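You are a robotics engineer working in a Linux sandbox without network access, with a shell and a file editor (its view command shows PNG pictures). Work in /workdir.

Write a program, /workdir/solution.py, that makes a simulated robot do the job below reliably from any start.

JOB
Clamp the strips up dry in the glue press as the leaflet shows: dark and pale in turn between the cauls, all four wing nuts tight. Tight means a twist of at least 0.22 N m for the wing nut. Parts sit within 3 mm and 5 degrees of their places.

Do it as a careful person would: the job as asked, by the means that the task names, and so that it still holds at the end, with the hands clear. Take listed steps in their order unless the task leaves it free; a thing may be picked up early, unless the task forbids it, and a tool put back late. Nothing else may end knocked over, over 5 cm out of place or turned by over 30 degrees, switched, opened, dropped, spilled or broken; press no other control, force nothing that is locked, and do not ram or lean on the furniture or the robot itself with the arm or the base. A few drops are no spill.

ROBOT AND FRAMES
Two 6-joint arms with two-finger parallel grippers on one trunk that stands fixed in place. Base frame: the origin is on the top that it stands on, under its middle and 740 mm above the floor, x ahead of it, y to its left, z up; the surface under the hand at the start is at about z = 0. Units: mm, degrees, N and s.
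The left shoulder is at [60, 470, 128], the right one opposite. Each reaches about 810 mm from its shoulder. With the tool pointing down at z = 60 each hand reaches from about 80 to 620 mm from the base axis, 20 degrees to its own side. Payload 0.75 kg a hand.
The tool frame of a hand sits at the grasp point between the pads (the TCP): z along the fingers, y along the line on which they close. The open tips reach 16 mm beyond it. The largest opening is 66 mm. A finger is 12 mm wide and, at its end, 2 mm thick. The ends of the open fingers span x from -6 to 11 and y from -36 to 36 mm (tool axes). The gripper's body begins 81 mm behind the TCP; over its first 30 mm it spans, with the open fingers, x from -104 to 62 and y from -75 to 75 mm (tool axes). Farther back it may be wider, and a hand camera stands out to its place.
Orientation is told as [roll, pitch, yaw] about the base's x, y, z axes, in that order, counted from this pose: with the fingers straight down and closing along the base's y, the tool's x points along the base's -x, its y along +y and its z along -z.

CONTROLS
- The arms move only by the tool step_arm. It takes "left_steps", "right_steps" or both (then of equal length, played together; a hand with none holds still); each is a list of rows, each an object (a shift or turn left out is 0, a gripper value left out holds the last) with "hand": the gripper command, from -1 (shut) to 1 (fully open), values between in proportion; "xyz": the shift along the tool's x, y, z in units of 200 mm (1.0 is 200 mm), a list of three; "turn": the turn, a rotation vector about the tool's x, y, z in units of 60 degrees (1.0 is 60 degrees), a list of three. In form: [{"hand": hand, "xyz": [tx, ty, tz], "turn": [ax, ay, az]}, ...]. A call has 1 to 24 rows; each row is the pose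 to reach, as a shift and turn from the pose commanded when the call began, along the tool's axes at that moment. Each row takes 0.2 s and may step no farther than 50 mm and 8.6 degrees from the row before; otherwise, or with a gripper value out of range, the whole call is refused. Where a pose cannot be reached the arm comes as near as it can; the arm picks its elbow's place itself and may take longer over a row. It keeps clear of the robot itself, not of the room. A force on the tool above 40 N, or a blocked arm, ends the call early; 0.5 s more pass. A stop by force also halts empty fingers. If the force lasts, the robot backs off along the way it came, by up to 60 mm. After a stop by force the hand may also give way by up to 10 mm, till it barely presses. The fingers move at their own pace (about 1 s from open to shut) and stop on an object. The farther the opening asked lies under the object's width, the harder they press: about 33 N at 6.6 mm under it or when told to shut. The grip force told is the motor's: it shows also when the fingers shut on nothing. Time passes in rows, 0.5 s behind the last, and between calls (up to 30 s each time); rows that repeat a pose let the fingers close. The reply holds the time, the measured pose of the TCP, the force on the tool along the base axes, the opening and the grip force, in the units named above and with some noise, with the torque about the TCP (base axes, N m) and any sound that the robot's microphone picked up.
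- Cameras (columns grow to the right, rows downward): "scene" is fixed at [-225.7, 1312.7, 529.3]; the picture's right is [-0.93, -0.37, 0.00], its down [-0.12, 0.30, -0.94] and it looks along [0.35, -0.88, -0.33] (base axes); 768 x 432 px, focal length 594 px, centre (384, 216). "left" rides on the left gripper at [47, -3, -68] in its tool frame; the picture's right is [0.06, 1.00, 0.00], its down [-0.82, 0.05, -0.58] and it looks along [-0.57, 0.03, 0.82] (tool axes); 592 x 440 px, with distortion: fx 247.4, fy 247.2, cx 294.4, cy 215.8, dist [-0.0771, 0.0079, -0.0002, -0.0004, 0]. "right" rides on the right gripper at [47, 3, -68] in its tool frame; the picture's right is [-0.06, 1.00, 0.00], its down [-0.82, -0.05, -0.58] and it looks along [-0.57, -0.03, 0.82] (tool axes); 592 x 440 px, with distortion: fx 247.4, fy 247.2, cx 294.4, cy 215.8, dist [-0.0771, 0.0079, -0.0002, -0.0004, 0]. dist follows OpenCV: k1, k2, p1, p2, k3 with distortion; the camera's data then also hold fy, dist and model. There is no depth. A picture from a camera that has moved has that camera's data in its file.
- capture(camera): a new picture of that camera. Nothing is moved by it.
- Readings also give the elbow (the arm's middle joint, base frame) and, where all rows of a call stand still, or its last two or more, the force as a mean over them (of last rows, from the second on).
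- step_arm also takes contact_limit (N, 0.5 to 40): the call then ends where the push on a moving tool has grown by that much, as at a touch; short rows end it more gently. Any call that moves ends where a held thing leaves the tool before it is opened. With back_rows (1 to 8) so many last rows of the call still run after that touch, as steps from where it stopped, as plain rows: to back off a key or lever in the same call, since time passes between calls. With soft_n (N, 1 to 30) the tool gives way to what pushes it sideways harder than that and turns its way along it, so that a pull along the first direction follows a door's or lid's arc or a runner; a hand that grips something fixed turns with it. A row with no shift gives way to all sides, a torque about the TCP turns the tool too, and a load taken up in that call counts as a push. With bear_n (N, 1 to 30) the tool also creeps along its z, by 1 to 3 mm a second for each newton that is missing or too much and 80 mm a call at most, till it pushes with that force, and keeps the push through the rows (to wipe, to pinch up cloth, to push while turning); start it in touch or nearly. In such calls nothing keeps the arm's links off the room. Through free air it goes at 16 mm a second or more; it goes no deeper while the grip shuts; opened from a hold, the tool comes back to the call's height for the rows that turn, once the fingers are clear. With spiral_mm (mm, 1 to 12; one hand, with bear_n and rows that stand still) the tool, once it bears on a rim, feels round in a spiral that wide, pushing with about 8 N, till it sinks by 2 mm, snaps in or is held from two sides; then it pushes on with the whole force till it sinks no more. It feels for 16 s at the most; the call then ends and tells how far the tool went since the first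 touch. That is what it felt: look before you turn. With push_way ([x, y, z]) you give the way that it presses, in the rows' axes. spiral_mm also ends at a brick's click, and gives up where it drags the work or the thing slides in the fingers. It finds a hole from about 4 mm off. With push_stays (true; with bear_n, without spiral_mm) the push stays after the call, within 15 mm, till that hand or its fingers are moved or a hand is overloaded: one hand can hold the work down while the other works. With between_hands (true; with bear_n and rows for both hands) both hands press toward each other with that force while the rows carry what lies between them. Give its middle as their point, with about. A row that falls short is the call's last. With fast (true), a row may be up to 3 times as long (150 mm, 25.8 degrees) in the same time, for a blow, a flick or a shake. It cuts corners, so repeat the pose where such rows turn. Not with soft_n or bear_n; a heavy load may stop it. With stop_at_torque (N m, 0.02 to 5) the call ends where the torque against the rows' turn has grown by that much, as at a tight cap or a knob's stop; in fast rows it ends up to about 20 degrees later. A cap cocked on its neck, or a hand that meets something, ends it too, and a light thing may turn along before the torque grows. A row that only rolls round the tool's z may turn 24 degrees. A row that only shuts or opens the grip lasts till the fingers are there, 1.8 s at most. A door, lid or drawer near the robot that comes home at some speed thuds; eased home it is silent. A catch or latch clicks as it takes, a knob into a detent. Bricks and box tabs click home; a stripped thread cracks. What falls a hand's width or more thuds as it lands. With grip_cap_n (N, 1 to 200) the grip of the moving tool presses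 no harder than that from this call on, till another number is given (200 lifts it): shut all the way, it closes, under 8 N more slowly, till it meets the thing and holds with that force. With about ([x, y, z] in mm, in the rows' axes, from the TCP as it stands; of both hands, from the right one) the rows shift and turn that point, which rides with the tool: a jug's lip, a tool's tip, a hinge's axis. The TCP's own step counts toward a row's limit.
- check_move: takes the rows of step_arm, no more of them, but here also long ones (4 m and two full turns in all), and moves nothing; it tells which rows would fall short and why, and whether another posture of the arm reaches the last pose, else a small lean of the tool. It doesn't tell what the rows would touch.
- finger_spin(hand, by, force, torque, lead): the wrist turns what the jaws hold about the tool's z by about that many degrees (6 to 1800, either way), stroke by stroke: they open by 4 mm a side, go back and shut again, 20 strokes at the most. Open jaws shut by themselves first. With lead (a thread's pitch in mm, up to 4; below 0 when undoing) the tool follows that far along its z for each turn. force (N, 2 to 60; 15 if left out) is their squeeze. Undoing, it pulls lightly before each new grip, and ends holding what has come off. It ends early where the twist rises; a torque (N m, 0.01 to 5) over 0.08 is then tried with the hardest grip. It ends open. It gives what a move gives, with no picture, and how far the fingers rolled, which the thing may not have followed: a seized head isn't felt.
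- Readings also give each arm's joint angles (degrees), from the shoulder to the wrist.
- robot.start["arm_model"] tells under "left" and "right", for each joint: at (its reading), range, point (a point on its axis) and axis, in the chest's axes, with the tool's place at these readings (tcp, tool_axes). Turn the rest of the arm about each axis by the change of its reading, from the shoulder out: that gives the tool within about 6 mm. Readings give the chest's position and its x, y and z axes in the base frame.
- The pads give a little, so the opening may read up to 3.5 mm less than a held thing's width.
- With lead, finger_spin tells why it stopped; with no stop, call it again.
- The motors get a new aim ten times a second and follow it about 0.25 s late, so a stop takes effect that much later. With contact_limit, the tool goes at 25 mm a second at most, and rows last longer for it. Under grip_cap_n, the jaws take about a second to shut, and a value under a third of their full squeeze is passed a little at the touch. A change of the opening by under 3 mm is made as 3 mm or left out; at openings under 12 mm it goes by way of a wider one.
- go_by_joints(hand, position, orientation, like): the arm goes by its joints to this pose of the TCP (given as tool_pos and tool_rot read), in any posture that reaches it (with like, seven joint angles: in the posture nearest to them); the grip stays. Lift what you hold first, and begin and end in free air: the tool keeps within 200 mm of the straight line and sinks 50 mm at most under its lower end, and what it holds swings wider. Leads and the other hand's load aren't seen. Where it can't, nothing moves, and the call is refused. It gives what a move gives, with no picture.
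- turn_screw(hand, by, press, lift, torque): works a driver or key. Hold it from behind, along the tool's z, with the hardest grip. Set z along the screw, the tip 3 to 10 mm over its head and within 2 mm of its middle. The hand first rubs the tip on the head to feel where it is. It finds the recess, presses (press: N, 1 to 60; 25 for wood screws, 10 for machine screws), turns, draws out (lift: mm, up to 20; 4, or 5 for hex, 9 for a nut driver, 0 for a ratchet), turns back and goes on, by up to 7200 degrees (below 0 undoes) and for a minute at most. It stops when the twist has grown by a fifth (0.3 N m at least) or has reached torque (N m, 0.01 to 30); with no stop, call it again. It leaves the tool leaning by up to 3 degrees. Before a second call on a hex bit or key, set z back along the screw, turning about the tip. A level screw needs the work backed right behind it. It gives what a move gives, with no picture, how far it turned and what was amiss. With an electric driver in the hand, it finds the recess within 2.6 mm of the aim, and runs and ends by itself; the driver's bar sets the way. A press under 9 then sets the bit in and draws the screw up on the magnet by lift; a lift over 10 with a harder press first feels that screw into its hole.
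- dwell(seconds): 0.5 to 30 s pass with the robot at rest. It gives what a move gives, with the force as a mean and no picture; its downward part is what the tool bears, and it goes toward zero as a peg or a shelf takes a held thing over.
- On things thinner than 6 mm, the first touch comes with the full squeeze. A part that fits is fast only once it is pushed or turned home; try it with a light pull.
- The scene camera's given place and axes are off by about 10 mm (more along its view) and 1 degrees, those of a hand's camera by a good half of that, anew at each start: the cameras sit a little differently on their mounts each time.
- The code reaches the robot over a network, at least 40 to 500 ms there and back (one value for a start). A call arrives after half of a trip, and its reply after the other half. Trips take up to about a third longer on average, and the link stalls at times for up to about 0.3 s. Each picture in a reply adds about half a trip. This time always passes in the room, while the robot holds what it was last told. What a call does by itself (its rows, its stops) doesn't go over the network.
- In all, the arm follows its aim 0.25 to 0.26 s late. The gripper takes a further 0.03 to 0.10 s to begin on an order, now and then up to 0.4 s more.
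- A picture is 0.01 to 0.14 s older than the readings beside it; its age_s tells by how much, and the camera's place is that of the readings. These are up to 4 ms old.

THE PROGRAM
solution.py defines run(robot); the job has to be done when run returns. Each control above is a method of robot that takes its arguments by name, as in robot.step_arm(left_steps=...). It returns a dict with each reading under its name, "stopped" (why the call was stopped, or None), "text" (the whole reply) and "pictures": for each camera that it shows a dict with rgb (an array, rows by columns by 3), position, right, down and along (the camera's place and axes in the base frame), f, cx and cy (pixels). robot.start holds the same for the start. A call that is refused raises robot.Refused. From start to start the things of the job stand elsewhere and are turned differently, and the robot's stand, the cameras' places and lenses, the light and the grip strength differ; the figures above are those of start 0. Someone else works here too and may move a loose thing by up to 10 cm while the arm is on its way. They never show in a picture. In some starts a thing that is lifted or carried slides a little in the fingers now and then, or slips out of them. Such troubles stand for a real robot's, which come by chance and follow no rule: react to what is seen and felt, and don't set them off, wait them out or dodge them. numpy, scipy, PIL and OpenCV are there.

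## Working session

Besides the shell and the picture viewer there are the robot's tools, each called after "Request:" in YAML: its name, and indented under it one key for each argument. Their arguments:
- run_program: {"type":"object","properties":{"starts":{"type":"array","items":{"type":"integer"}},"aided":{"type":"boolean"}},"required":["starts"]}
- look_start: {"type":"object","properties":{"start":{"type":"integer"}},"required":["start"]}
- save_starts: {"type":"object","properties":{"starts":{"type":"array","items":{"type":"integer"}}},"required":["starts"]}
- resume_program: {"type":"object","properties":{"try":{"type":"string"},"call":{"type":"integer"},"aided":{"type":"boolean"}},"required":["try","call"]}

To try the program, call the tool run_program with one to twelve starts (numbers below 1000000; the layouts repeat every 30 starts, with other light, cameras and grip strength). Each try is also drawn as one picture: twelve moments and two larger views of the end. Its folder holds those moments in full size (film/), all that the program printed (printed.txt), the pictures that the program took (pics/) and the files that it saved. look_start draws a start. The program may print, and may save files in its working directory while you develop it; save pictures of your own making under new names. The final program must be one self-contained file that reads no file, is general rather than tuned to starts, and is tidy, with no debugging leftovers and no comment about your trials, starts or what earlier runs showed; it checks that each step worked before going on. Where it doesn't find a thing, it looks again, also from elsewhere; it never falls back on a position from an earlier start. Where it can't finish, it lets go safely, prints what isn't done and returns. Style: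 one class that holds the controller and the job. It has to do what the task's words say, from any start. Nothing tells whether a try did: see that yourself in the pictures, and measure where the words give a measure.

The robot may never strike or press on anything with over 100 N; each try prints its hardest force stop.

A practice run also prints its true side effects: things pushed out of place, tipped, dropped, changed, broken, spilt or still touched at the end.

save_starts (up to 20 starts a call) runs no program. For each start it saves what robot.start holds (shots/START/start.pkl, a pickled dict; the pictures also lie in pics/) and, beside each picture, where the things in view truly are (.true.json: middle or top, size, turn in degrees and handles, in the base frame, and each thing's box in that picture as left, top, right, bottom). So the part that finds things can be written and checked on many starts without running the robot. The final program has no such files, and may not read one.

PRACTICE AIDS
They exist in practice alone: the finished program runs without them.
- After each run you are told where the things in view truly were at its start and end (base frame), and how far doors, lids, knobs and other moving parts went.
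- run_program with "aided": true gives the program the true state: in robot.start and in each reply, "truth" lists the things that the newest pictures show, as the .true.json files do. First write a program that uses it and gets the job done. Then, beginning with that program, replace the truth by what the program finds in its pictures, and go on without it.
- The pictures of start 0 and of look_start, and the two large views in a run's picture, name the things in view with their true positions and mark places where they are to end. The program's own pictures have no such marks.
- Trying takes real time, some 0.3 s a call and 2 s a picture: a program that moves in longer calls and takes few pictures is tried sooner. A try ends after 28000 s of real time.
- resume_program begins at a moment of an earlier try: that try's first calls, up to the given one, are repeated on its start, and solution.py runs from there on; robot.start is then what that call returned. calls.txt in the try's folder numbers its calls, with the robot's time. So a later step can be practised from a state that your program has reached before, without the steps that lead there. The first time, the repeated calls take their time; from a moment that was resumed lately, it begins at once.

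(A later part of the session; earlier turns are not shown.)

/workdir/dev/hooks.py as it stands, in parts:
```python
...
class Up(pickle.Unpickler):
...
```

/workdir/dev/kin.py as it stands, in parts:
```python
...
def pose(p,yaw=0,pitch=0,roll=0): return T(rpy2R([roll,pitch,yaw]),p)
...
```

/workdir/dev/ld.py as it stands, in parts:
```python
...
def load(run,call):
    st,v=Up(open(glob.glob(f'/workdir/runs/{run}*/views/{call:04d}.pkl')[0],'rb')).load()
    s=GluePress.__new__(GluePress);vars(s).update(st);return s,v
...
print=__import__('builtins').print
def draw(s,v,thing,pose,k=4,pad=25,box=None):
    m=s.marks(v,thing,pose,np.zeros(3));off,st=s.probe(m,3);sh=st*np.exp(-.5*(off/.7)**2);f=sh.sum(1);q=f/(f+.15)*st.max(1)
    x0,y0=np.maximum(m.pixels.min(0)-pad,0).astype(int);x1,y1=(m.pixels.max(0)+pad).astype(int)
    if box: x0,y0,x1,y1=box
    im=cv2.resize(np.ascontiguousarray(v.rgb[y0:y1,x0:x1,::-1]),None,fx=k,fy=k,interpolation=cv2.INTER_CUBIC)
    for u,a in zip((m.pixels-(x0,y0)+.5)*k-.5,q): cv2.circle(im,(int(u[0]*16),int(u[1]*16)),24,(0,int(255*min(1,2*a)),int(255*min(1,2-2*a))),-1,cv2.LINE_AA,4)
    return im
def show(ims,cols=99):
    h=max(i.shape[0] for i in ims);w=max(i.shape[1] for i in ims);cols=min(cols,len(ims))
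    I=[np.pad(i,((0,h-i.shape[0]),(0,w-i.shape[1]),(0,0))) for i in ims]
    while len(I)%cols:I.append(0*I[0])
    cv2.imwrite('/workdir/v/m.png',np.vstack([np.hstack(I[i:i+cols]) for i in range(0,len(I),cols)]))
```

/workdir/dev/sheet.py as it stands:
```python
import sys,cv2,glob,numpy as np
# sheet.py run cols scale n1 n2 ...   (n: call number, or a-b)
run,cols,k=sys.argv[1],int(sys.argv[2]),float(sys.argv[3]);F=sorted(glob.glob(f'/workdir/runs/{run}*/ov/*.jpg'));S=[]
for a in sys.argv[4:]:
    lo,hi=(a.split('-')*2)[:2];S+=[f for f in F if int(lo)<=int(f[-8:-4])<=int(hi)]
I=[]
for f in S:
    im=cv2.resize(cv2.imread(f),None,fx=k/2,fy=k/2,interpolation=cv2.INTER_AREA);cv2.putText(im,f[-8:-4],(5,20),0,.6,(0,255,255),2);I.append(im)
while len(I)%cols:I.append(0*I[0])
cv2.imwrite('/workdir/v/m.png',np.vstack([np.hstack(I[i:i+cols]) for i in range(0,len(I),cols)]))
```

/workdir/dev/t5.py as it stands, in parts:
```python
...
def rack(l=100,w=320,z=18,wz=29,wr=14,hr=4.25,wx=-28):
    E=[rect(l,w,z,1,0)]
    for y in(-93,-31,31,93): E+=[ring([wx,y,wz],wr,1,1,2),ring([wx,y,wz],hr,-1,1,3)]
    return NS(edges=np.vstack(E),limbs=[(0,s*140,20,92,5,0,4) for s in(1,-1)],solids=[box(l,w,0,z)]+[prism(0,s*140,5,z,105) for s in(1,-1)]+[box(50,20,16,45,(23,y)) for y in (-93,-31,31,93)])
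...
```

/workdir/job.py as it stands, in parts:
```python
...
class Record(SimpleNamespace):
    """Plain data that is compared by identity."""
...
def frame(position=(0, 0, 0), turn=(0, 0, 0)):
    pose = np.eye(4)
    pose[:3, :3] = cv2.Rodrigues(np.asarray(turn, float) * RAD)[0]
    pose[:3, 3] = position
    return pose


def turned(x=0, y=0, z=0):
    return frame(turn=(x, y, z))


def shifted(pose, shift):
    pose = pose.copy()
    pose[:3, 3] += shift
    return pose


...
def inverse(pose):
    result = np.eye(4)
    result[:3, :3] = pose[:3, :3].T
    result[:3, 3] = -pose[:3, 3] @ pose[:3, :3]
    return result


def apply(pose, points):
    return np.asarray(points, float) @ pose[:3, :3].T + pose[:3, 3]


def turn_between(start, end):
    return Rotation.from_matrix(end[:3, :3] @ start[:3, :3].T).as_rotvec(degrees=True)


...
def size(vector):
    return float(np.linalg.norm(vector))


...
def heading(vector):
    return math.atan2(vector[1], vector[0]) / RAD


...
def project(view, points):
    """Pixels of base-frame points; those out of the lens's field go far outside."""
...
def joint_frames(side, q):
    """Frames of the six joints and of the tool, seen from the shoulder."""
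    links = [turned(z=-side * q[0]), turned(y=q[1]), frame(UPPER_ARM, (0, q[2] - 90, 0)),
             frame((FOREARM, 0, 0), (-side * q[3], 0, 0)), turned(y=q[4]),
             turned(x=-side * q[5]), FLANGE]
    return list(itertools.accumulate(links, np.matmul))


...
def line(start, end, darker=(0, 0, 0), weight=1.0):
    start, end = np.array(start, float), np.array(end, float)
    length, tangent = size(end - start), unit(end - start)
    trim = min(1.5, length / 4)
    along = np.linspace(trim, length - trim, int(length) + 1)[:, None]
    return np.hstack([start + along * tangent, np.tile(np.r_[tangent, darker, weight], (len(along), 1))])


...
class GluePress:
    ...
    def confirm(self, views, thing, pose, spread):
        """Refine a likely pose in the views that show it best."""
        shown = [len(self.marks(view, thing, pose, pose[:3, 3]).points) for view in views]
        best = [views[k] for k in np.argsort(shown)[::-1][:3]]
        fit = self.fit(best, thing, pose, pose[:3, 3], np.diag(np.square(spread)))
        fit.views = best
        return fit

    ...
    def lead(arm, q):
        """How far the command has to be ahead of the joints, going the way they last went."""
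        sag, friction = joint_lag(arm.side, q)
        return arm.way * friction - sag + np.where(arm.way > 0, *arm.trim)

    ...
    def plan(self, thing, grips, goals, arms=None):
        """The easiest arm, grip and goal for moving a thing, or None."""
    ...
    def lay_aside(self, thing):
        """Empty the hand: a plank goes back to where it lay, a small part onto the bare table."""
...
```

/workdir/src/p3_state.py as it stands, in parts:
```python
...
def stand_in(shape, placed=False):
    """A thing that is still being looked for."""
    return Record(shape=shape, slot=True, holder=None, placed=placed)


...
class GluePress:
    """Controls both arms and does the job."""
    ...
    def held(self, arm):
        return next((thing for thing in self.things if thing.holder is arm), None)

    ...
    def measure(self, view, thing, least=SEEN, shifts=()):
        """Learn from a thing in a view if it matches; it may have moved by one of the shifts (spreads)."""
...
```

```bash
cd /workdir/runs/028_start2; grep -n "== stage 14" log.txt; awk '/== stage 14/,/== stage 15/' log.txt | cut -c1-200; awk '/== stage 2[01]/,0' log.txt | grep -v "turn \|nut \[\|settle\|see washer\|grip 4" | tail -48 | cut -c1-220
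```

```text
240:== stage 14 persist ['find_nuts'] call 418 wall 526 cpu 125
== stage 14 persist ['find_nuts'] call 418 wall 526 cpu 125
   [418] find_again wing nut [516.19 -54.8   18.11]
   [428] identify wing nut 0.65 n320 [ 516.75 -116.93   18.59] lean 1
   [428] identify wing nut 0.68 n287 [ 516.92 -178.53   18.51] lean 1
   [428] identify wing nut 0.62 n315 [ 528.97 -260.58   27.15] lean 89
   [428] identify None 0.38 n244 [ 573.88 -171.65   30.39] lean 85
   [428] identify None 0.36 n204 [ 592.24 -301.44   19.22] lean 2
   [434] identify None 0.35 n110 [ 587.31 -172.4     9.36] lean 84
   [434] identify None 0.42 n150 [584.65  69.49  -1.09] lean 11
   [434] identify None 0.48 n105 [ 599.41 -188.96   13.73] lean 88
   [434] identify wing nut 0.52 n129 [ 636.48 -164.75   -0.2 ] lean 3
   [434] identify None 0.36 n163 [575.3   27.46   6.32] lean 12
   [434] identify None 0.36 n118 [ 571.97 -184.83   29.79] lean 82
   [434] identify None 0.46 n275 [570.69 -56.89  30.35] lean 86
   [434] identify None 0.39 n149 [567.22  33.55  28.25] lean 88
   [434] identify None 0.36 n120 [ 565.05 -181.97   36.92] lean 81
   [434] identify wing nut 0.61 n113 [591.1   36.56  20.88] lean 9
== stage 15 persist ['set_washer', (-42, 64)] call 434 wall 674 cpu 244
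   [767] identify wing nut 0.58 n135 [355.5  609.68   0.22] lean 11
   [767] identify wing nut 0.53 n155 [480.21 617.88   4.18] lean 6
   [767] identify wing nut 0.53 n147 [419.73 614.32   1.01] lean 5
   [767] identify wing nut 0.54 n153 [479.85 636.56   4.4 ] lean 6
   [767] identify None 0.46 n160 [418.97 549.83   2.2 ] lean 9
   [767] identify wing nut 0.52 n139 [419.06 628.45  -0.37] lean 3
   [767] identify None 0.48 n136 [359.74 601.49  16.93] lean 5
   [767] identify None 0.48 n163 [478.2  570.39  13.7 ] lean 3
   [767] identify wing nut 0.51 n125 [359.9  622.75  16.66] lean 4
   [767] identify None 0.47 n175 [359.33 565.35  14.93] lean 8
   [767] identify None 0.35 n144 [297.04 569.35  18.12] lean 6
   [767] identify wing nut 0.52 n163 [478.47 585.34  14.09] lean 4
   [767] identify None 0.46 n162 [359.34 582.84  16.18] lean 7
   [767] identify None 0.46 n171 [417.83 545.1   16.11] lean 4
   [767] identify None 0.45 n159 [419.58 587.46  18.59] lean 8
   [767] identify None 0.38 n128 [238.29 582.29  20.59] lean 5
   [767] identify wing nut 0.50 n160 [478.2  612.26  14.05] lean 4
   [767] identify None 0.46 n175 [477.85 571.08  24.84] lean 4
   [767] identify None 0.47 n167 [477.89 585.08  23.95] lean 4
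   [767] identify None 0.47 n135 [361.06 604.76  25.14] lean 5
   [767] identify None 0.46 n164 [477.9  604.63  24.57] lean 5
   [767] identify None 0.45 n135 [549.54 -61.04  37.09] lean 86
   [767] identify None 0.45 n172 [360.7  568.99  24.02] lean 6
   [767] identify None 0.43 n173 [419.95 564.23  24.02] lean 6
   [767] identify None 0.36 n122 [242.43 566.43  27.67] lean 5
   [767] identify None 0.46 n164 [477.77 618.9   25.23] lean 3
   [767] identify None 0.45 n173 [477.87 558.39  24.35] lean 3
   [767] identify None 0.40 n128 [244.7  607.03  28.86] lean 5
   [767] plan wing nut: none (0.0s)
   [767] plan wing nut: none (0.1s)
Trying again, as there is no way to take a wing nut.
   [767] recover
   [769] plan wing nut: none (0.0s)
   [769] plan wing nut: none (0.1s)
Trying again, as there is no way to take a wing nut.
   [769] recover
   [771] plan wing nut: none (0.0s)
   [771] plan wing nut: none (0.1s)
Trying again, as there is no way to take a wing nut.
   [771] recover
   [773] plan wing nut: none (0.0s)
   [773] plan wing nut: none (0.1s)
Trying again, as there is no way to take a wing nut.
   [773] recover
   [775] plan wing nut: none (0.1s)
   [775] plan wing nut: none (0.1s)
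Not done, as there is no way to take a wing nut: wing nuts, tightening.
end: stage 21 call 779 pics 221 wall 1568 cpu 828
```

```bash
cd /workdir; python3 dev/sheet.py 028_start3 2 1.3 79 81 88; cp v/m.png v/m1.png;  python3 dev/sheet.py 028_start2 3 0.95 418-434; sed -n 88,98p runs/028_start3/calls.txt; tail -8 runs/028_start3/moves.txt | cut -c1-260
```

```text
88 208.6 s capture
89 210.6 s step_arm
90 211.6 s step_arm
91 213.9 s step_arm
92 216.7 s step_arm
93 218.4 s step_arm
94 219.4 s step_arm
95 221.9 s step_arm
96 228.0 s step_arm
97 229.8 s step_arm
98 231.5 s step_arm
91.000 -1.000 12.000 1.000 74.217 36.016 63.887 -27.105 58.847 51.031 74.220 35.138 59.651 -25.813 63.441 48.440 74.236 35.415 59.500 -25.780 63.668 48.447 74.013 33.492 58.151 -25.824 63.588 47.962 -1.000 -1.000 -1.000 1.000 1.000 -1.000 -0.135 -0.076 -2.234
95.000 -1.000 12.000 1.000 69.228 32.979 62.597 -20.030 60.205 40.356 69.230 32.671 57.388 -19.058 65.418 38.302 69.226 32.908 55.362 -19.560 65.855 38.550 69.030 30.968 55.944 -19.078 65.297 38.002 -1.000 -1.000 -1.000 1.000 1.000 -1.000 3.265 3.672 11.144
100.000 -1.000 12.000 1.000 -6.520 20.764 81.877 4.235 47.866 -6.254 -6.517 19.751 77.628 3.885 53.112 -5.715 -6.418 19.392 76.467 3.396 53.187 -5.224 -6.717 18.252 76.170 3.780 52.940 -5.415 -1.000 -1.000 -1.000 -1.000 1.000 1.000 3.407 -0.766 11.457
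104.000 -1.000 12.000 1.000 -6.910 17.948 78.809 6.087 50.690 -9.760 -6.906 17.558 73.651 5.622 56.206 -8.997 -6.851 17.367 72.024 5.622 56.605 -8.521 -7.106 16.086 72.173 5.531 56.018 -8.697 -1.000 -1.000 -1.000 -1.000 1.000 1.000 3.168 0.234 12.828
108.000 -1.000 12.000 1.000 -7.323 15.626 75.025 7.918 53.285 -12.894 -7.319 15.929 68.841 7.346 59.108 -11.893 -7.326 15.757 67.053 7.257 59.120 -11.439 -7.519 15.681 67.359 7.269 58.904 -11.593 -1.000 1.000 -1.000 -1.000 1.000 1.000 3.210 -0.752 14.819
112.000 -1.000 12.000 1.000 -7.666 14.552 70.287 9.465 55.346 -15.211 -7.662 15.591 62.969 8.800 61.538 -13.978 -7.683 14.923 61.319 8.733 61.685 -13.800 -7.862 15.346 61.495 8.733 61.317 -13.678 -1.000 1.000 -1.000 -1.000 1.000 1.000 -0.440 -0.337 18.489
114.000 1.000 40.000 1.000 2.573 -18.049 98.367 -0.340 98.999 2.920 2.825 -18.043 99.044 -0.798 98.373 4.375 2.637 -17.847 99.003 -0.843 98.402 4.014 3.084 -18.068 98.786 -1.012 98.158 4.741 1.000 1.000 1.000 -1.000 -1.000 1.000 0.567 0.996 -0.685
115.000 -1.000 30.000 1.000 -8.184 13.257 66.221 11.107 57.044 -18.030 2.657 -17.183 98.336 -0.425 100.270 -0.271 3.249 -17.948 97.797 -0.922 99.461 0.597 2.857 -17.874 97.998 -0.557 100.293 0.029 1.000 -1.000 1.000 -1.000 1.000 1.000 2.089 1.143 6.434
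```

View /workdir/v/m.png

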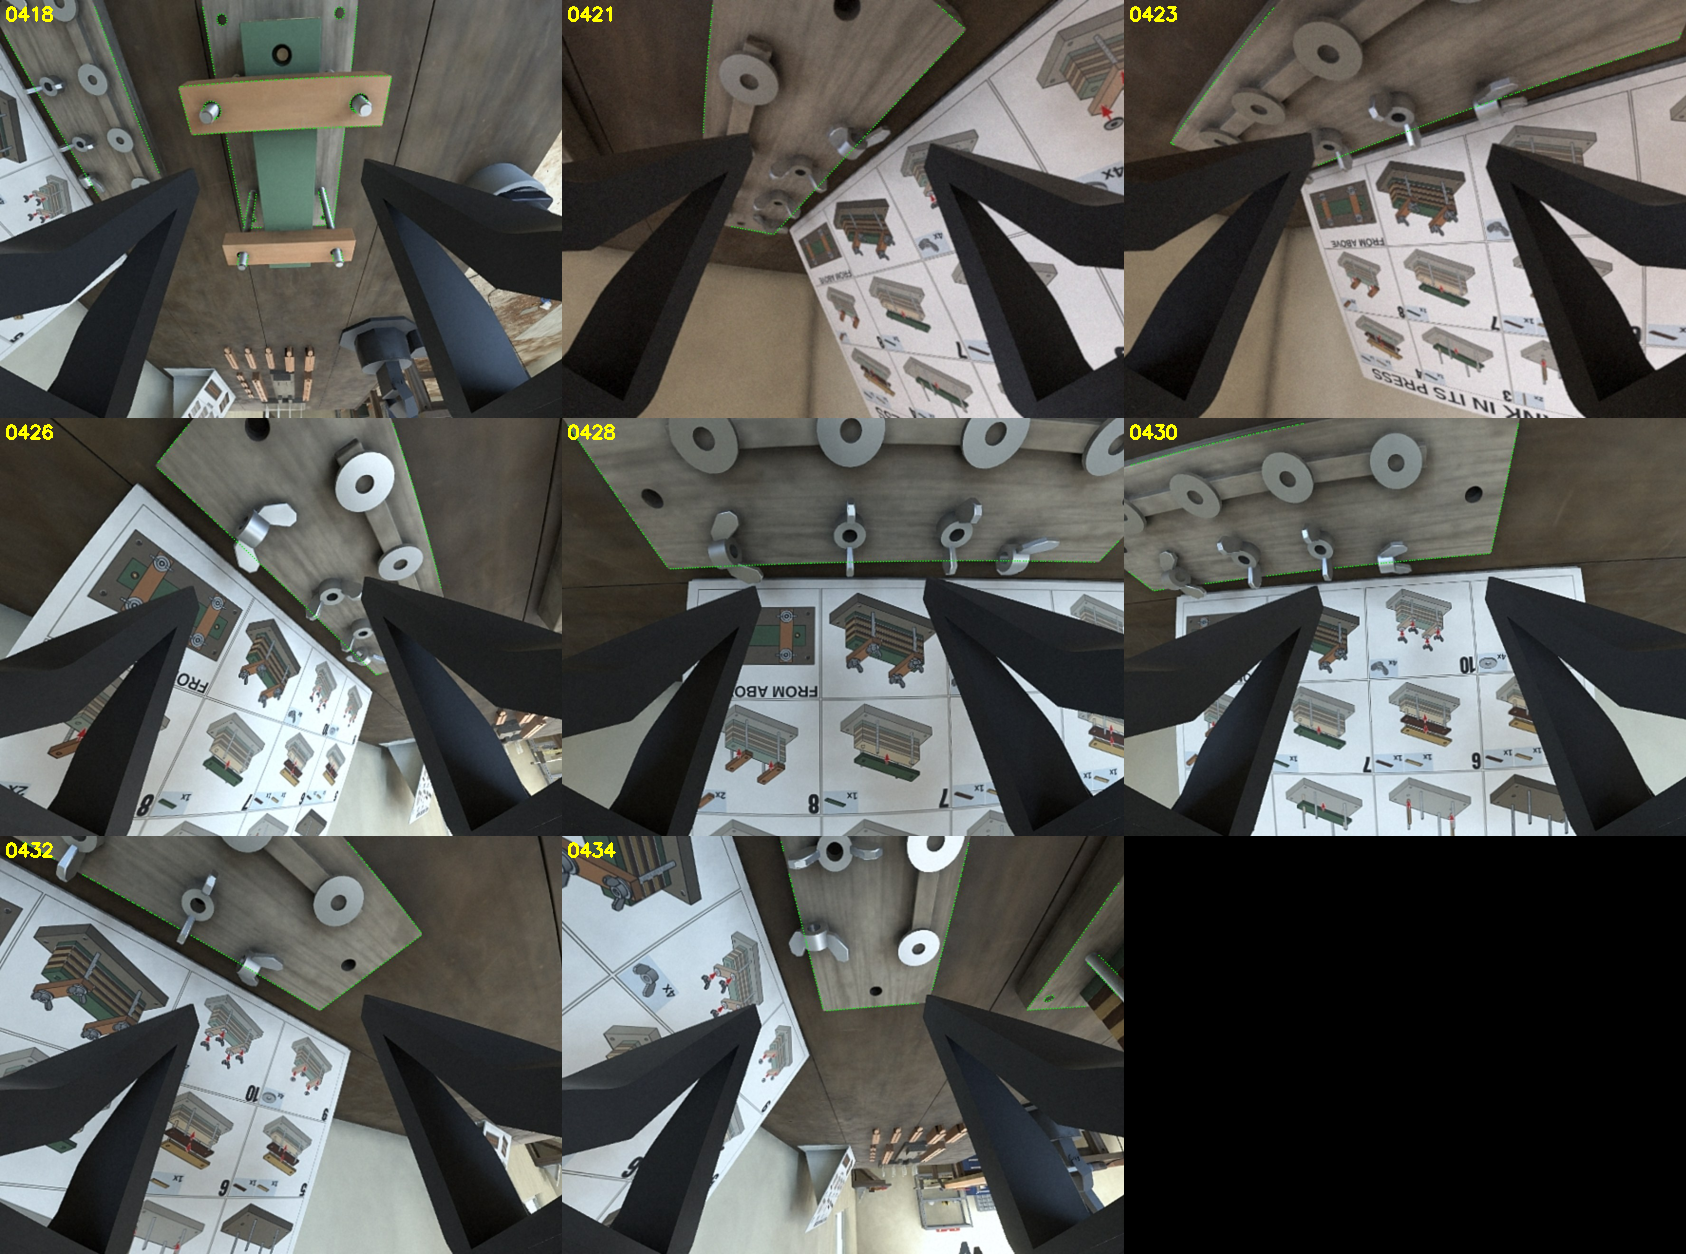

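View /workdir/runs/028_start3/film.png

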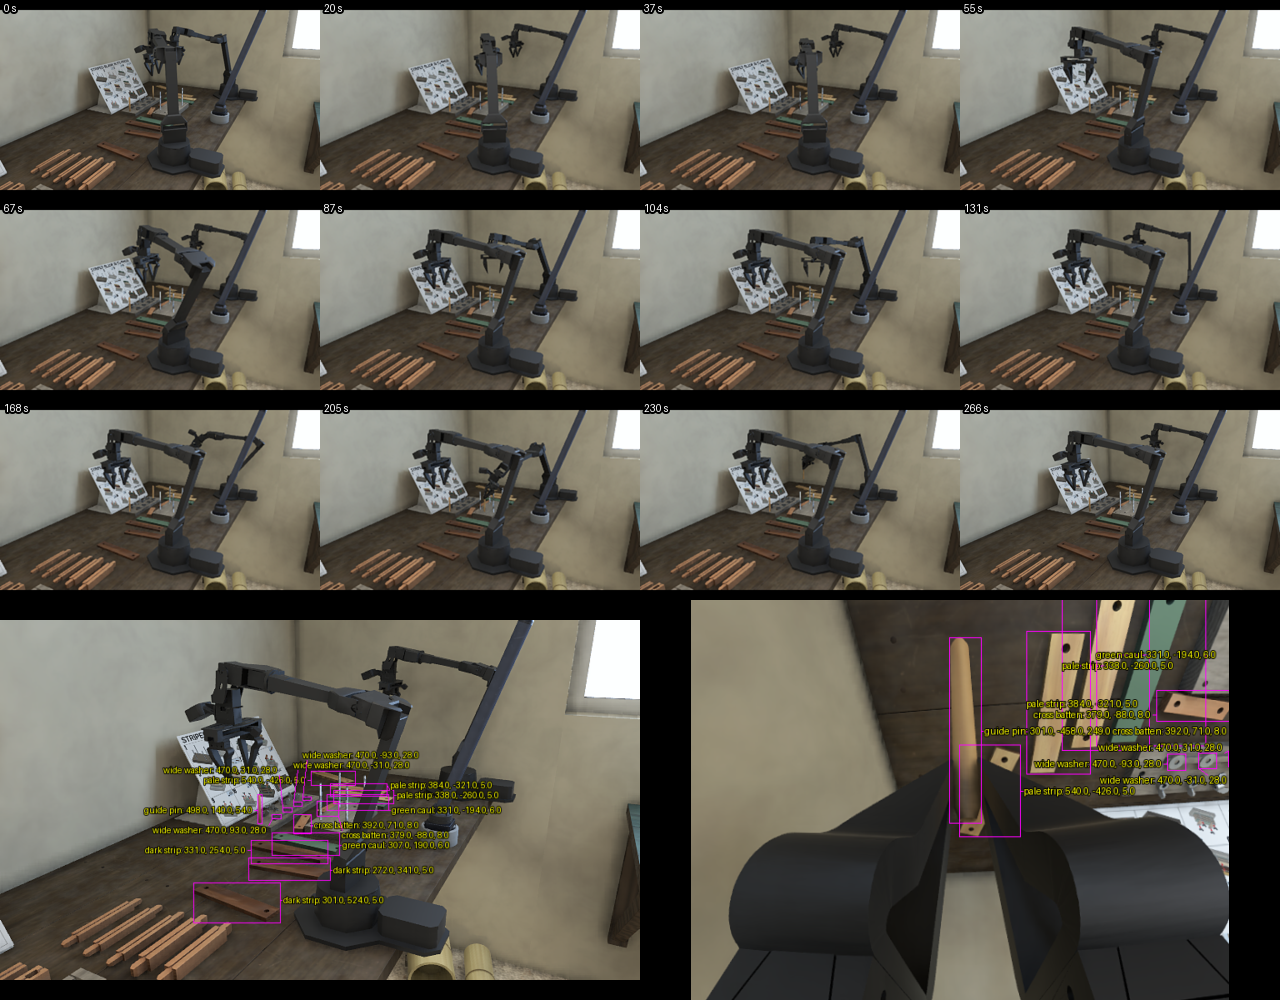

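```bash
cd /workdir/dev; ls ../runs/028_start3/*.pkl; cat > b1.py <<'E'
from ld import *
import pickle
for n in (88,97):
    st=Up(open(f'/workdir/runs/028_start3/state_01_{n}.pkl','rb')).load()
    s=GluePress.__new__(GluePress);vars(s).update(st)
    arm=s.arms[1];thing=s.held(arm)
    class Stop(Exception):pass
    def send(arm,commands,width=None,**o):
        P=[joint_frames(arm.side,q)[-1] for q in [arm.command]+list(commands)]
        if len(commands)>7:
            for a,b,q in list(zip(P,P[1:],commands))[:14]: print(q,'%.1f %.1f'%(size(b[:3,3]-a[:3,3]),size(turn_between(a,b))),b[:3,3])
            print(len(commands),commands[-1]);raise Stop
        arm.command=commands[-1];arm.q=commands[-1]-s.lead(arm,arm.q)
    s.send=send
    try: s.lay_aside(thing)
    except Stop: print(thing.plan.goal.pose, thing.plan.origin)
E
python3 b1.py
```

```text
../runs/028_start3/state_01_101.pkl
../runs/028_start3/state_01_105.pkl
../runs/028_start3/state_01_65.pkl
../runs/028_start3/state_01_88.pkl
../runs/028_start3/state_01_92.pkl
../runs/028_start3/state_01_97.pkl
[ 74.    34.3   63.69 -27.19  58.49  50.77] 14.9 1.5 [239.81 553.5    7.63]
[ 71.06  33.73  64.36 -26.33  58.07  49.06] 28.5 1.5 [264.89 540.07   8.46]
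[ 67.98  33.29  65.02 -25.42  57.68  47.3 ] 29.9 1.7 [290.52 524.75   7.94]
[ 64.88  32.85  65.69 -24.5   57.28  45.53] 29.9 1.7 [315.35 508.17   7.46]
[ 61.77  32.41  66.36 -23.58  56.88  43.75] 29.9 1.7 [339.31 490.36   7.01]
[ 58.65  31.97  67.03 -22.66  56.48  41.97] 29.9 1.7 [362.34 471.36   6.59]
[ 55.53  31.52  67.7  -21.74  56.08  40.18] 29.9 1.7 [384.38 451.22   6.21]
[ 52.39  31.08  68.38 -20.81  55.68  38.39] 29.9 1.7 [405.37 429.99   5.87]
[ 49.24  30.63  69.06 -19.88  55.28  36.59] 29.9 1.7 [425.26 407.71   5.57]
[ 46.08  30.18  69.74 -18.95  54.88  34.78] 29.9 1.7 [443.99 384.46   5.3 ]
[ 42.91  29.73  70.42 -18.02  54.47  32.97] 29.9 1.7 [461.5  360.28   5.06]
[ 39.73  29.28  71.1  -17.08  54.06  31.15] 29.9 1.7 [477.76 335.23   4.87]
[ 36.54  28.82  71.79 -16.14  53.66  29.32] 29.9 1.7 [492.7  309.38   4.7 ]
[ 33.34  28.37  72.48 -15.19  53.25  27.49] 29.9 1.7 [506.3  282.79   4.58]
45 [-60.41  15.09  92.67  12.46  41.35 -26.1 ]
[[   0.26    0.96   -0.03  345.94]
 [  -0.96    0.27    0.02 -919.14]
 [   0.03    0.02    1.     51.09]
 [   0.      0.      0.      1.  ]] [[   1.     -0.01   -0.03  500.4 ]
 [   0.01    1.     -0.02 -138.28]
 [   0.03    0.02    1.     53.5 ]
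 [   0.      0.      0.      1.  ]]
[-7.58 19.72 81.89  4.63 47.47 -6.92] 14.3 1.6 [551.16 -61.3   30.62]
[-10.33  18.95  82.31   5.1   47.    -8.01] 26.1 2.2 [547.1  -86.49  36.13]
[-13.4   18.71  82.95   5.56  46.64  -9.13] 28.6 2.2 [ 540.37 -114.22   34.76]
[-16.47  18.48  83.59   6.02  46.28 -10.25] 28.6 2.3 [ 532.2  -141.55   33.38]
[-19.56  18.24  84.23   6.49  45.92 -11.37] 28.6 2.3 [ 522.62 -168.42   32.  ]
[-22.65  18.    84.87   6.96  45.56 -12.5 ] 28.6 2.3 [ 511.64 -194.75   30.63]
[-25.75  17.75  85.51   7.42  45.2  -13.63] 28.6 2.3 [ 499.29 -220.46   29.26]
[-28.86  17.51  86.16   7.89  44.84 -14.76] 28.6 2.3 [ 485.6  -245.49   27.88]
[-31.98  17.27  86.81   8.36  44.48 -15.9 ] 28.6 2.3 [ 470.61 -269.76   26.51]
[-35.1   17.03  87.45   8.83  44.11 -17.04] 28.6 2.3 [ 454.35 -293.2    25.14]
[-38.24  16.79  88.11   9.31  43.75 -18.18] 28.6 2.4 [ 436.87 -315.74   23.78]
[-41.38  16.54  88.76   9.78  43.38 -19.33] 28.6 2.4 [ 418.2  -337.32   22.41]
[-44.53  16.3   89.41  10.26  43.02 -20.48] 28.6 2.4 [ 398.41 -357.86   21.04]
[-47.69  16.05  90.07  10.73  42.65 -21.63] 28.6 2.4 [ 377.54 -377.31   19.67]
21 [-60.43  15.06  92.72  12.65  41.17 -26.27]
[[   0.26    0.96   -0.03  345.94]
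 [  -0.96    0.27    0.02 -919.14]
 [   0.03    0.02    1.     51.09]
 [   0.      0.      0.      1.  ]] [[   1.     -0.01   -0.03  500.4 ]
 [   0.01    1.     -0.02 -138.28]
 [   0.03    0.02    1.     53.5 ]
 [   0.      0.      0.      1.  ]]
```

```bash
cd /workdir; python3 - <<'E'
import json,glob
names={}
for s in range(20):
    seen={}
    for f in glob.glob(f'shots/{s}/pics/*.true.json'):
        d=json.load(open(f))
        for t in (d if isinstance(d,list) else d.get('things',d)):
            k=(t['name'],tuple(t.get('middle',t.get('top',[]))))
            seen[k]=t
    for k,t in seen.items(): names.setdefault(k[0],[]).append((s,t))
print({k:len(v) for k,v in names.items()})
for k in names:
    if 'nut' in k: 
        print(names[k][0])
        for s in range(20):
            print(s,[(t['middle'],t.get('turn',t.get('turned'))) for z,t in names[k] if z==s])
E
awk '/== stage 14/,/== stage 15/' runs/028_start6/log.txt | cut -c1-200;  awk '/== stage 19/,0' runs/028_start6/log.txt | grep -v "turn \|nut \[\|settle\|see washer\|grip 4\|see wing nut: ok" | head -40 | cut -c1-220
```

```text
{'green caul': 20, 'dark strip': 20, 'pale strip': 20, 'cross batten': 20, 'guide pin': 20, 'wide washer': 20}
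== stage 14 persist ['find_nuts'] call 407 wall 514 cpu 107
   [407] find_again wing nut [512.69  80.95  18.13]
   [417] identify wing nut 0.70 n328 [512.97  81.11  18.09] lean 0
   [417] identify wing nut 0.64 n286 [513.85  18.88  18.33] lean 1
   [417] identify wing nut 0.64 n308 [514.93 -43.18  18.5 ] lean 0
   [417] identify wing nut 0.65 n328 [ 545.98 -154.08   27.56] lean 89
== stage 15 persist ['set_washer', (-42, 64)] call 417 wall 541 cpu 124
== stage 19 persist ['set_nut', (-42, 64)] call 519 wall 657 cpu 146
   [519] plan wing nut: left cost 2.7 gap 5.3 fall 0.0 open 57.0 | at [514.  19.  41.] lean 30 q6 -60 str 580 -> at [240.  64. 160.] lean 30 q6 10 str 401 (0.1s)
   [534] see wing nut held: ok 0.66*/0.66/0.67 n197 twist [ 1.07  0.26  0.36  0.19 -0.19 -0.36]
   [536] see wing nut held: ok 0.70*/0.70/0.69 n200 twist [-0.09  0.14  0.12 -0.11 -0.2   0.09]
   [539] see wing nut held: ok 0.65*/0.66/0.67 n199 twist [-0.05  0.11  0.04  0.08 -0.03  0.1 ]
   [546] see wing nut held: ok 0.63*/0.64/0.64 n201 twist [-0.01  0.02  0.03 -0.15 -0.14  0.1 ]
   [548] see wing nut held: ok 0.60*/0.61/0.62 n201 twist [ 0.01 -0.02 -0.04  0.03 -0.06  0.07]
   [548] poke True off [ 0.1  -0.57 -4.32] lean 0.6
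== stage 20 persist ['set_nut', (42, 64)] call 606 wall 736 cpu 155
   [606] plan wing nut: right cost 1.9 gap 5.0 fall 0.0 open 57.0 | at [515. -43.  41.] lean 30 q6 -65 str 569 -> at [324.  63. 160.] lean 30 q6 4 str 538 (0.1s)
   [619] see wing nut held: ok 0.69*/0.69/0.69 n194 twist [-0.31 -0.2  -0.47 -0.16  0.26  1.11]
   [621] see wing nut held: ok 0.67*/0.69/0.68 n196 twist [ 0.02 -0.05 -0.05  0.13 -0.14 -0.03]
   [623] see wing nut held: ok 0.65*/0.66/0.66 n193 twist [ 0.03 -0.   -0.04  0.06 -0.1  -0.06]
   [628] see wing nut held: ok 0.66*/0.67/0.67 n193 twist [ 0.   -0.01 -0.02  0.02 -0.05 -0.04]
   [630] see wing nut held: ok 0.65*/0.66/0.68 n194 twist [-0.02 -0.   -0.02  0.1  -0.03  0.  ]
   [630] poke True off [ 0.45  0.97 -4.36] lean 0.4
== stage 21 persist ['set_nut', (-42, -64)] call 691 wall 815 cpu 165
   [691] plan wing nut: left cost 1.0 gap 4.7 fall 0.0 open 57.0 | at [513.  80.  41.] lean 20 q6 -59 str 564 -> at [240. -66. 160.] lean 20 q6 -6 str 543 (0.2s)
   [704] see wing nut held: ok 0.65*/0.64/0.63 n200 twist [ 0.2  -0.06  0.17 -0.35 -0.29 -0.33]
   [706] see wing nut held: ok 0.62*/0.64/0.63 n200 twist [ 0.03  0.02  0.04 -0.09 -0.09  0.19]
   [708] see wing nut held: ok 0.64*/0.64/0.64 n203 twist [0.01 0.01 0.02 0.02 0.02 0.07]
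   [712] see wing nut held: ok 0.66*/0.66/0.66 n201 twist [ 0.01  0.01  0.01 -0.02 -0.07  0.13]
   [714] see wing nut held: ok 0.67*/0.66/0.67 n203 twist [-0.01  0.03 -0.02 -0.05 -0.07  0.05]
   [714] poke True off [ 0.25 -0.74 -4.17] lean 0.4
== stage 22 persist ['set_nut', (42, -64)] call 773 wall 889 cpu 175
   [773] plan wing nut: right cost 6.3 gap 1.4 fall 0 open 57.0 | at [ 531. -156.   36.] lean 25 q6 41 str 502 -> at [ 356. -398.   21.] lean 42 q6 -4 str 443 (0.6s)
   [776] see wing nut: NO 0.38 n154 twist [ 0.57 -3.02 -0.18  0.19  0.03 -5.52]
   [782] identify wing nut 0.58 n325 [ 547.19 -157.86   27.1 ] lean 87
   [782] plan wing nut: none (0.2s)
Trying again, as there is no way to take a wing nut.
   [782] recover
   [784] plan wing nut: none (0.4s)
Trying again, as there is no way to take a wing nut.
   [784] recover
   [786] plan wing nut: none (0.4s)
Trying again, as there is no way to take a wing nut.
   [786] recover
   [788] plan wing nut: none (0.4s)
Trying again, as there is no way to take a wing nut.
   [788] recover
```

```bash
cd /workdir; python3 dev/sheet.py 028_start6 3 0.95 408-417 776-782
```

```text
(no output)
```

View /workdir/v/m.png

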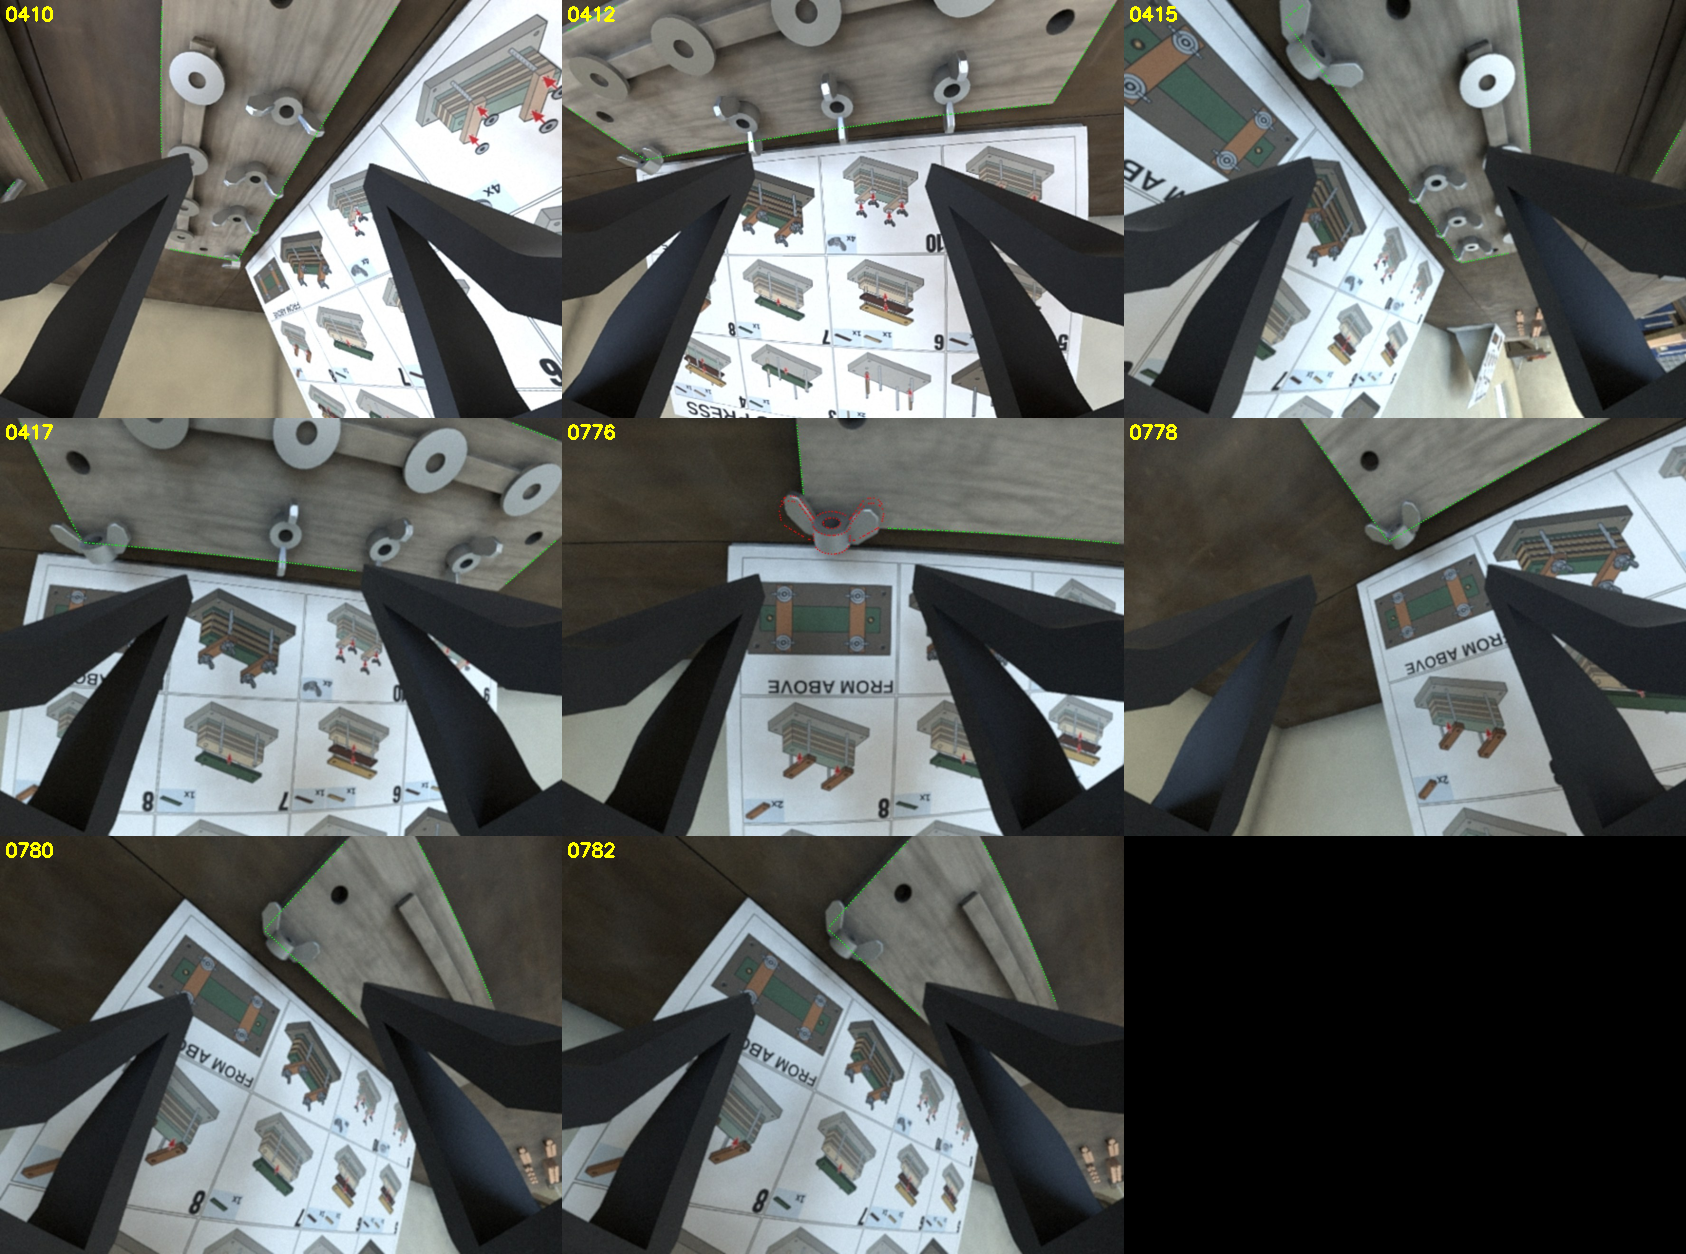

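```bash
cd /workdir/dev; cat > n5.py <<'E'
from ld import *
import time
def go(run,calls,guess):
    V=[load(run,c) for c in calls];s=V[-1][0];views=[v for _,v in V]
    for t in s.things:
        if t.name=='wing nut': t.lost=True
    # final camera poses
    for (st,v) in V:
        for f in (st.press,st.rack): st.measure(v,f)
    res=[]
    for yaw in range(0,360,30):
        for roll in (-40,-15,15,40):
            p=shifted(turned(z=yaw)@turned(x=90)@turned(z=roll)@frame(-NUT.centre),guess)
            f=s.confirm(views,stand_in(NUT),p,(4,4,3,10,10,12));res.append((f.match,f.count,f.pose,f.views))
    res.sort(key=lambda r:-r[0])
    for m,n,p,_ in res[:4]:
        print('%.2f'%m,n,'rel',(inverse(s.rack.pose)@p)[:3,3],'axis',p[:3,2],'wing',p[:3,0],'roll %.0f'%(math.asin(p[2,0])/RAD),'low %.1f'%apply(p,NUT.corners)[:,2].min())
    ims=[]
    for v in views:
        try:
            c=project(v,apply(res[0][2],NUT.centre)[None])[0].astype(int);x0,y0=max(c[0]-50,0),max(c[1]-40,0)
            ims.append(draw(s,v,stand_in(NUT),res[0][2],k=3,box=(x0,y0,x0+100,y0+80)))
        except Exception as e: pass
    return ims
I=go('028_start2',[421,423,428,430,432,434],(538,-62,26))
I+=go('028_start6',[415,417],(535,-156,27))
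I+=go('028_start6',[776,778,780],(535,-156,27))
show(I,6)
E
time python3 n5.py
```

```text
0.64 299 rel [40.8  71.25 26.96] axis [-0.03  1.   -0.01] wing [-0.92 -0.02  0.39] roll 23 low 16.1
0.64 308 rel [40.67 71.18 26.98] axis [-0.02  1.   -0.01] wing [-0.92 -0.01  0.39] roll 23 low 16.3
0.52 276 rel [40.66 70.96 27.07] axis [-0.09  0.99 -0.11] wing [-0.8  -0.01  0.6 ] roll 37 low 9.7
0.50 272 rel [41.25 71.26 27.  ] axis [-0.16  0.99 -0.07] wing [-0.79 -0.08  0.61] roll 37 low 10.2
0.66 266 rel [  51.63 -142.58   27.2 ] axis [-0.99 -0.13 -0.01] wing [ 0.13 -0.99 -0.02] roll -1 low 18.2
0.65 262 rel [  51.61 -142.57   27.17] axis [-0.99 -0.12 -0.02] wing [ 0.12 -0.99 -0.  ] roll -0 low 18.1
0.65 264 rel [  51.62 -142.55   27.19] axis [-0.99 -0.12 -0.02] wing [ 0.12 -0.99 -0.01] roll -1 low 18.1
0.65 263 rel [  51.56 -142.53   27.31] axis [-0.99 -0.11 -0.  ] wing [ 0.11 -0.99 -0.02] roll -1 low 18.4
0.64 359 rel [  52.48 -146.44   26.54] axis [-0.99 -0.1  -0.03] wing [ 0.11 -0.92 -0.38] roll -22 low 15.5
0.64 362 rel [  52.41 -146.47   26.79] axis [-1.   -0.08 -0.05] wing [ 0.09 -0.92 -0.38] roll -22 low 15.3
0.63 368 rel [  52.44 -146.48   26.78] axis [-1.   -0.09 -0.05] wing [ 0.1  -0.92 -0.39] roll -23 low 15.2
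0.63 368 rel [  52.42 -146.45   26.73] axis [-1.   -0.08 -0.04] wing [ 0.09 -0.92 -0.39] roll -23 low 15.3
real	1m9.479s
user	0m59.762s
sys	0m8.416s
```

View /workdir/v/m.png

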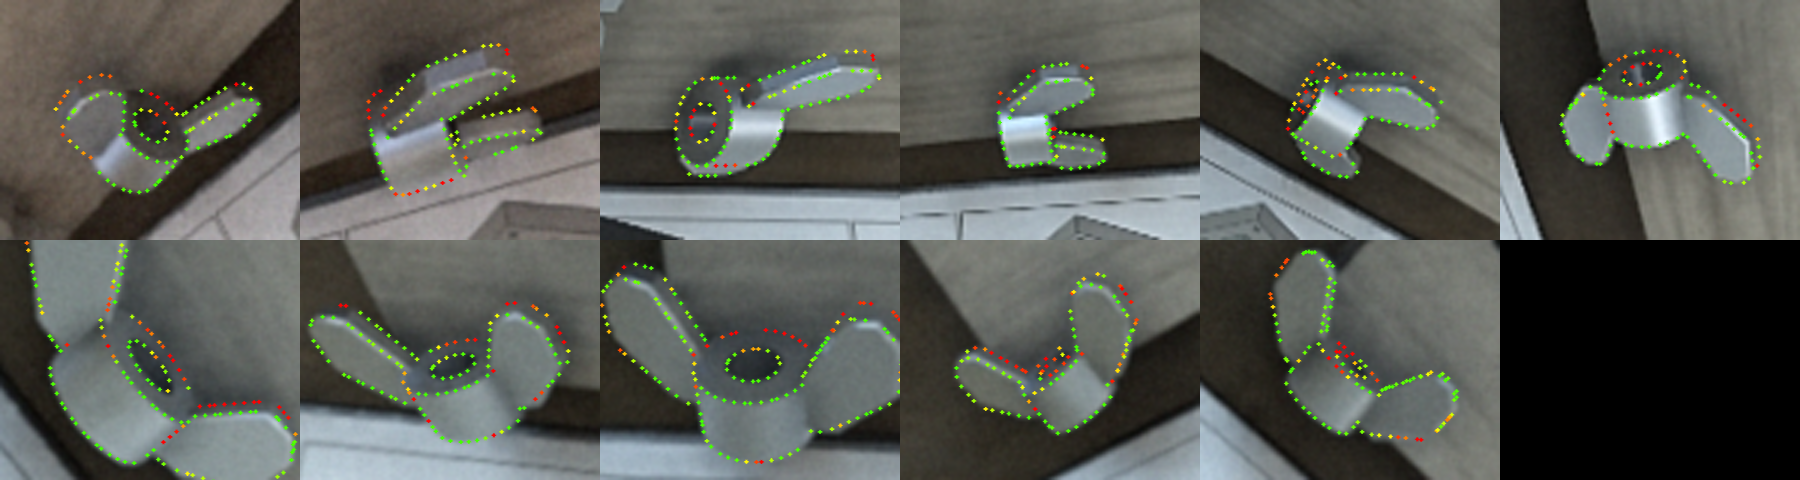

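```bash
cd /workdir; cd dev; cat > l1.py <<'E'
from ld import *
def sheet(w,h,lean_):
    up=np.array([math.sin(lean_*RAD),0,math.cos(lean_*RAD)])
    E=[line((0,-w,0),(0,w,0),(-1,0,0))]+[line((0,s*w,0),(0,s*w,0)+h*up,(0,s,0),2) for s in (1,-1)]
    return Record(edges=np.vstack(E),planes=[],rounds=(),centre=np.zeros(3),radius=300.)
ims=[]
for run,calls in (('028_start6',[410,412,415,417,776,780]),('028_start2',[421,423,426,428,430,432])):
    V=[load(run,c) for c in calls];s=V[-1][0];views=[v for _,v in V]
    for (st,v) in V:
        for f in (st.press,st.rack): st.measure(v,f)
    L=sheet(210,200,28)
    rests=[s.rack.pose@frame((0,0,0))@turned(z=a) for a in range(-6,7,2)];rests=[shifted(r,-r[:3,3]) for r in rests]
    best=None
    for dy in range(-60,61,20):
      for dx in (72,82,92):
        p=s.rack.pose@frame((dx,dy,0));f=s.fit(views,stand_in(L),p,p[:3,3],np.diag(np.square((6,12,2,.3,2,2.))))
        if best is None or f.match>best.match: best=f
    for w in (206,208,210,212,214):
        L=sheet(w,200,28);p=best.pose;f=s.fit(views,stand_in(L),p,p[:3,3],np.diag(np.square((2,3,2,.3,2,1.))))
        r=inverse(s.rack.pose)@f.pose
        print(run,w,'%.2f'%f.match,f.count,r[:3,3],turn_between(np.eye(4),r),'rack',s.rack.pose[:3,3],heading(s.rack.pose[:,0]))
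    L=sheet(210,200,28)
    ims+=[draw(s,v,stand_in(L),best.pose,k=1,box=(0,0,592,440)) for v in views[1::2]]
show(ims,3)
E
time python3 l1.py
```

```text
028_start6 206 0.80 978 [80.58 -5.56  6.69] [ 0.27  1.48 -1.81] rack [492.14 -12.27   0.24] 1.029692035594063
028_start6 208 0.80 978 [80.96 -3.67  6.33] [ 0.16  1.62 -1.93] rack [492.14 -12.27   0.24] 1.029692035594063
028_start6 210 0.85 980 [81.36 -1.77  5.94] [ 0.04  1.74 -2.04] rack [492.14 -12.27   0.24] 1.029692035594063
028_start6 212 0.80 984 [81.7   0.14  5.61] [-0.07  1.88 -2.15] rack [492.14 -12.27   0.24] 1.029692035594063
028_start6 214 0.79 987 [82.07  2.04  5.27] [-0.18  2.01 -2.26] rack [492.14 -12.27   0.24] 1.029692035594063
028_start2 206 0.77 1019 [79.   43.96  6.84] [ 0.3   1.52 -1.46] rack [ 494.67 -147.93    0.13] 0.3205126428686933
028_start2 208 0.84 1024 [79.15 45.95  6.76] [ 0.25  1.63 -1.52] rack [ 494.67 -147.93    0.13] 0.3205126428686933
028_start2 210 0.86 1020 [79.76 47.83  6.2 ] [ 0.04  1.87 -1.74] rack [ 494.67 -147.93    0.13] 0.3205126428686933
028_start2 212 0.83 1024 [80.48 49.68  5.52] [-0.18  2.05 -1.98] rack [ 494.67 -147.93    0.13] 0.3205126428686933
028_start2 214 0.77 1023 [80.39 51.73  5.68] [-0.15  2.09 -1.95] rack [ 494.67 -147.93    0.13] 0.3205126428686933
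real	0m56.073s
user	0m46.641s
sys	0m7.320s
```

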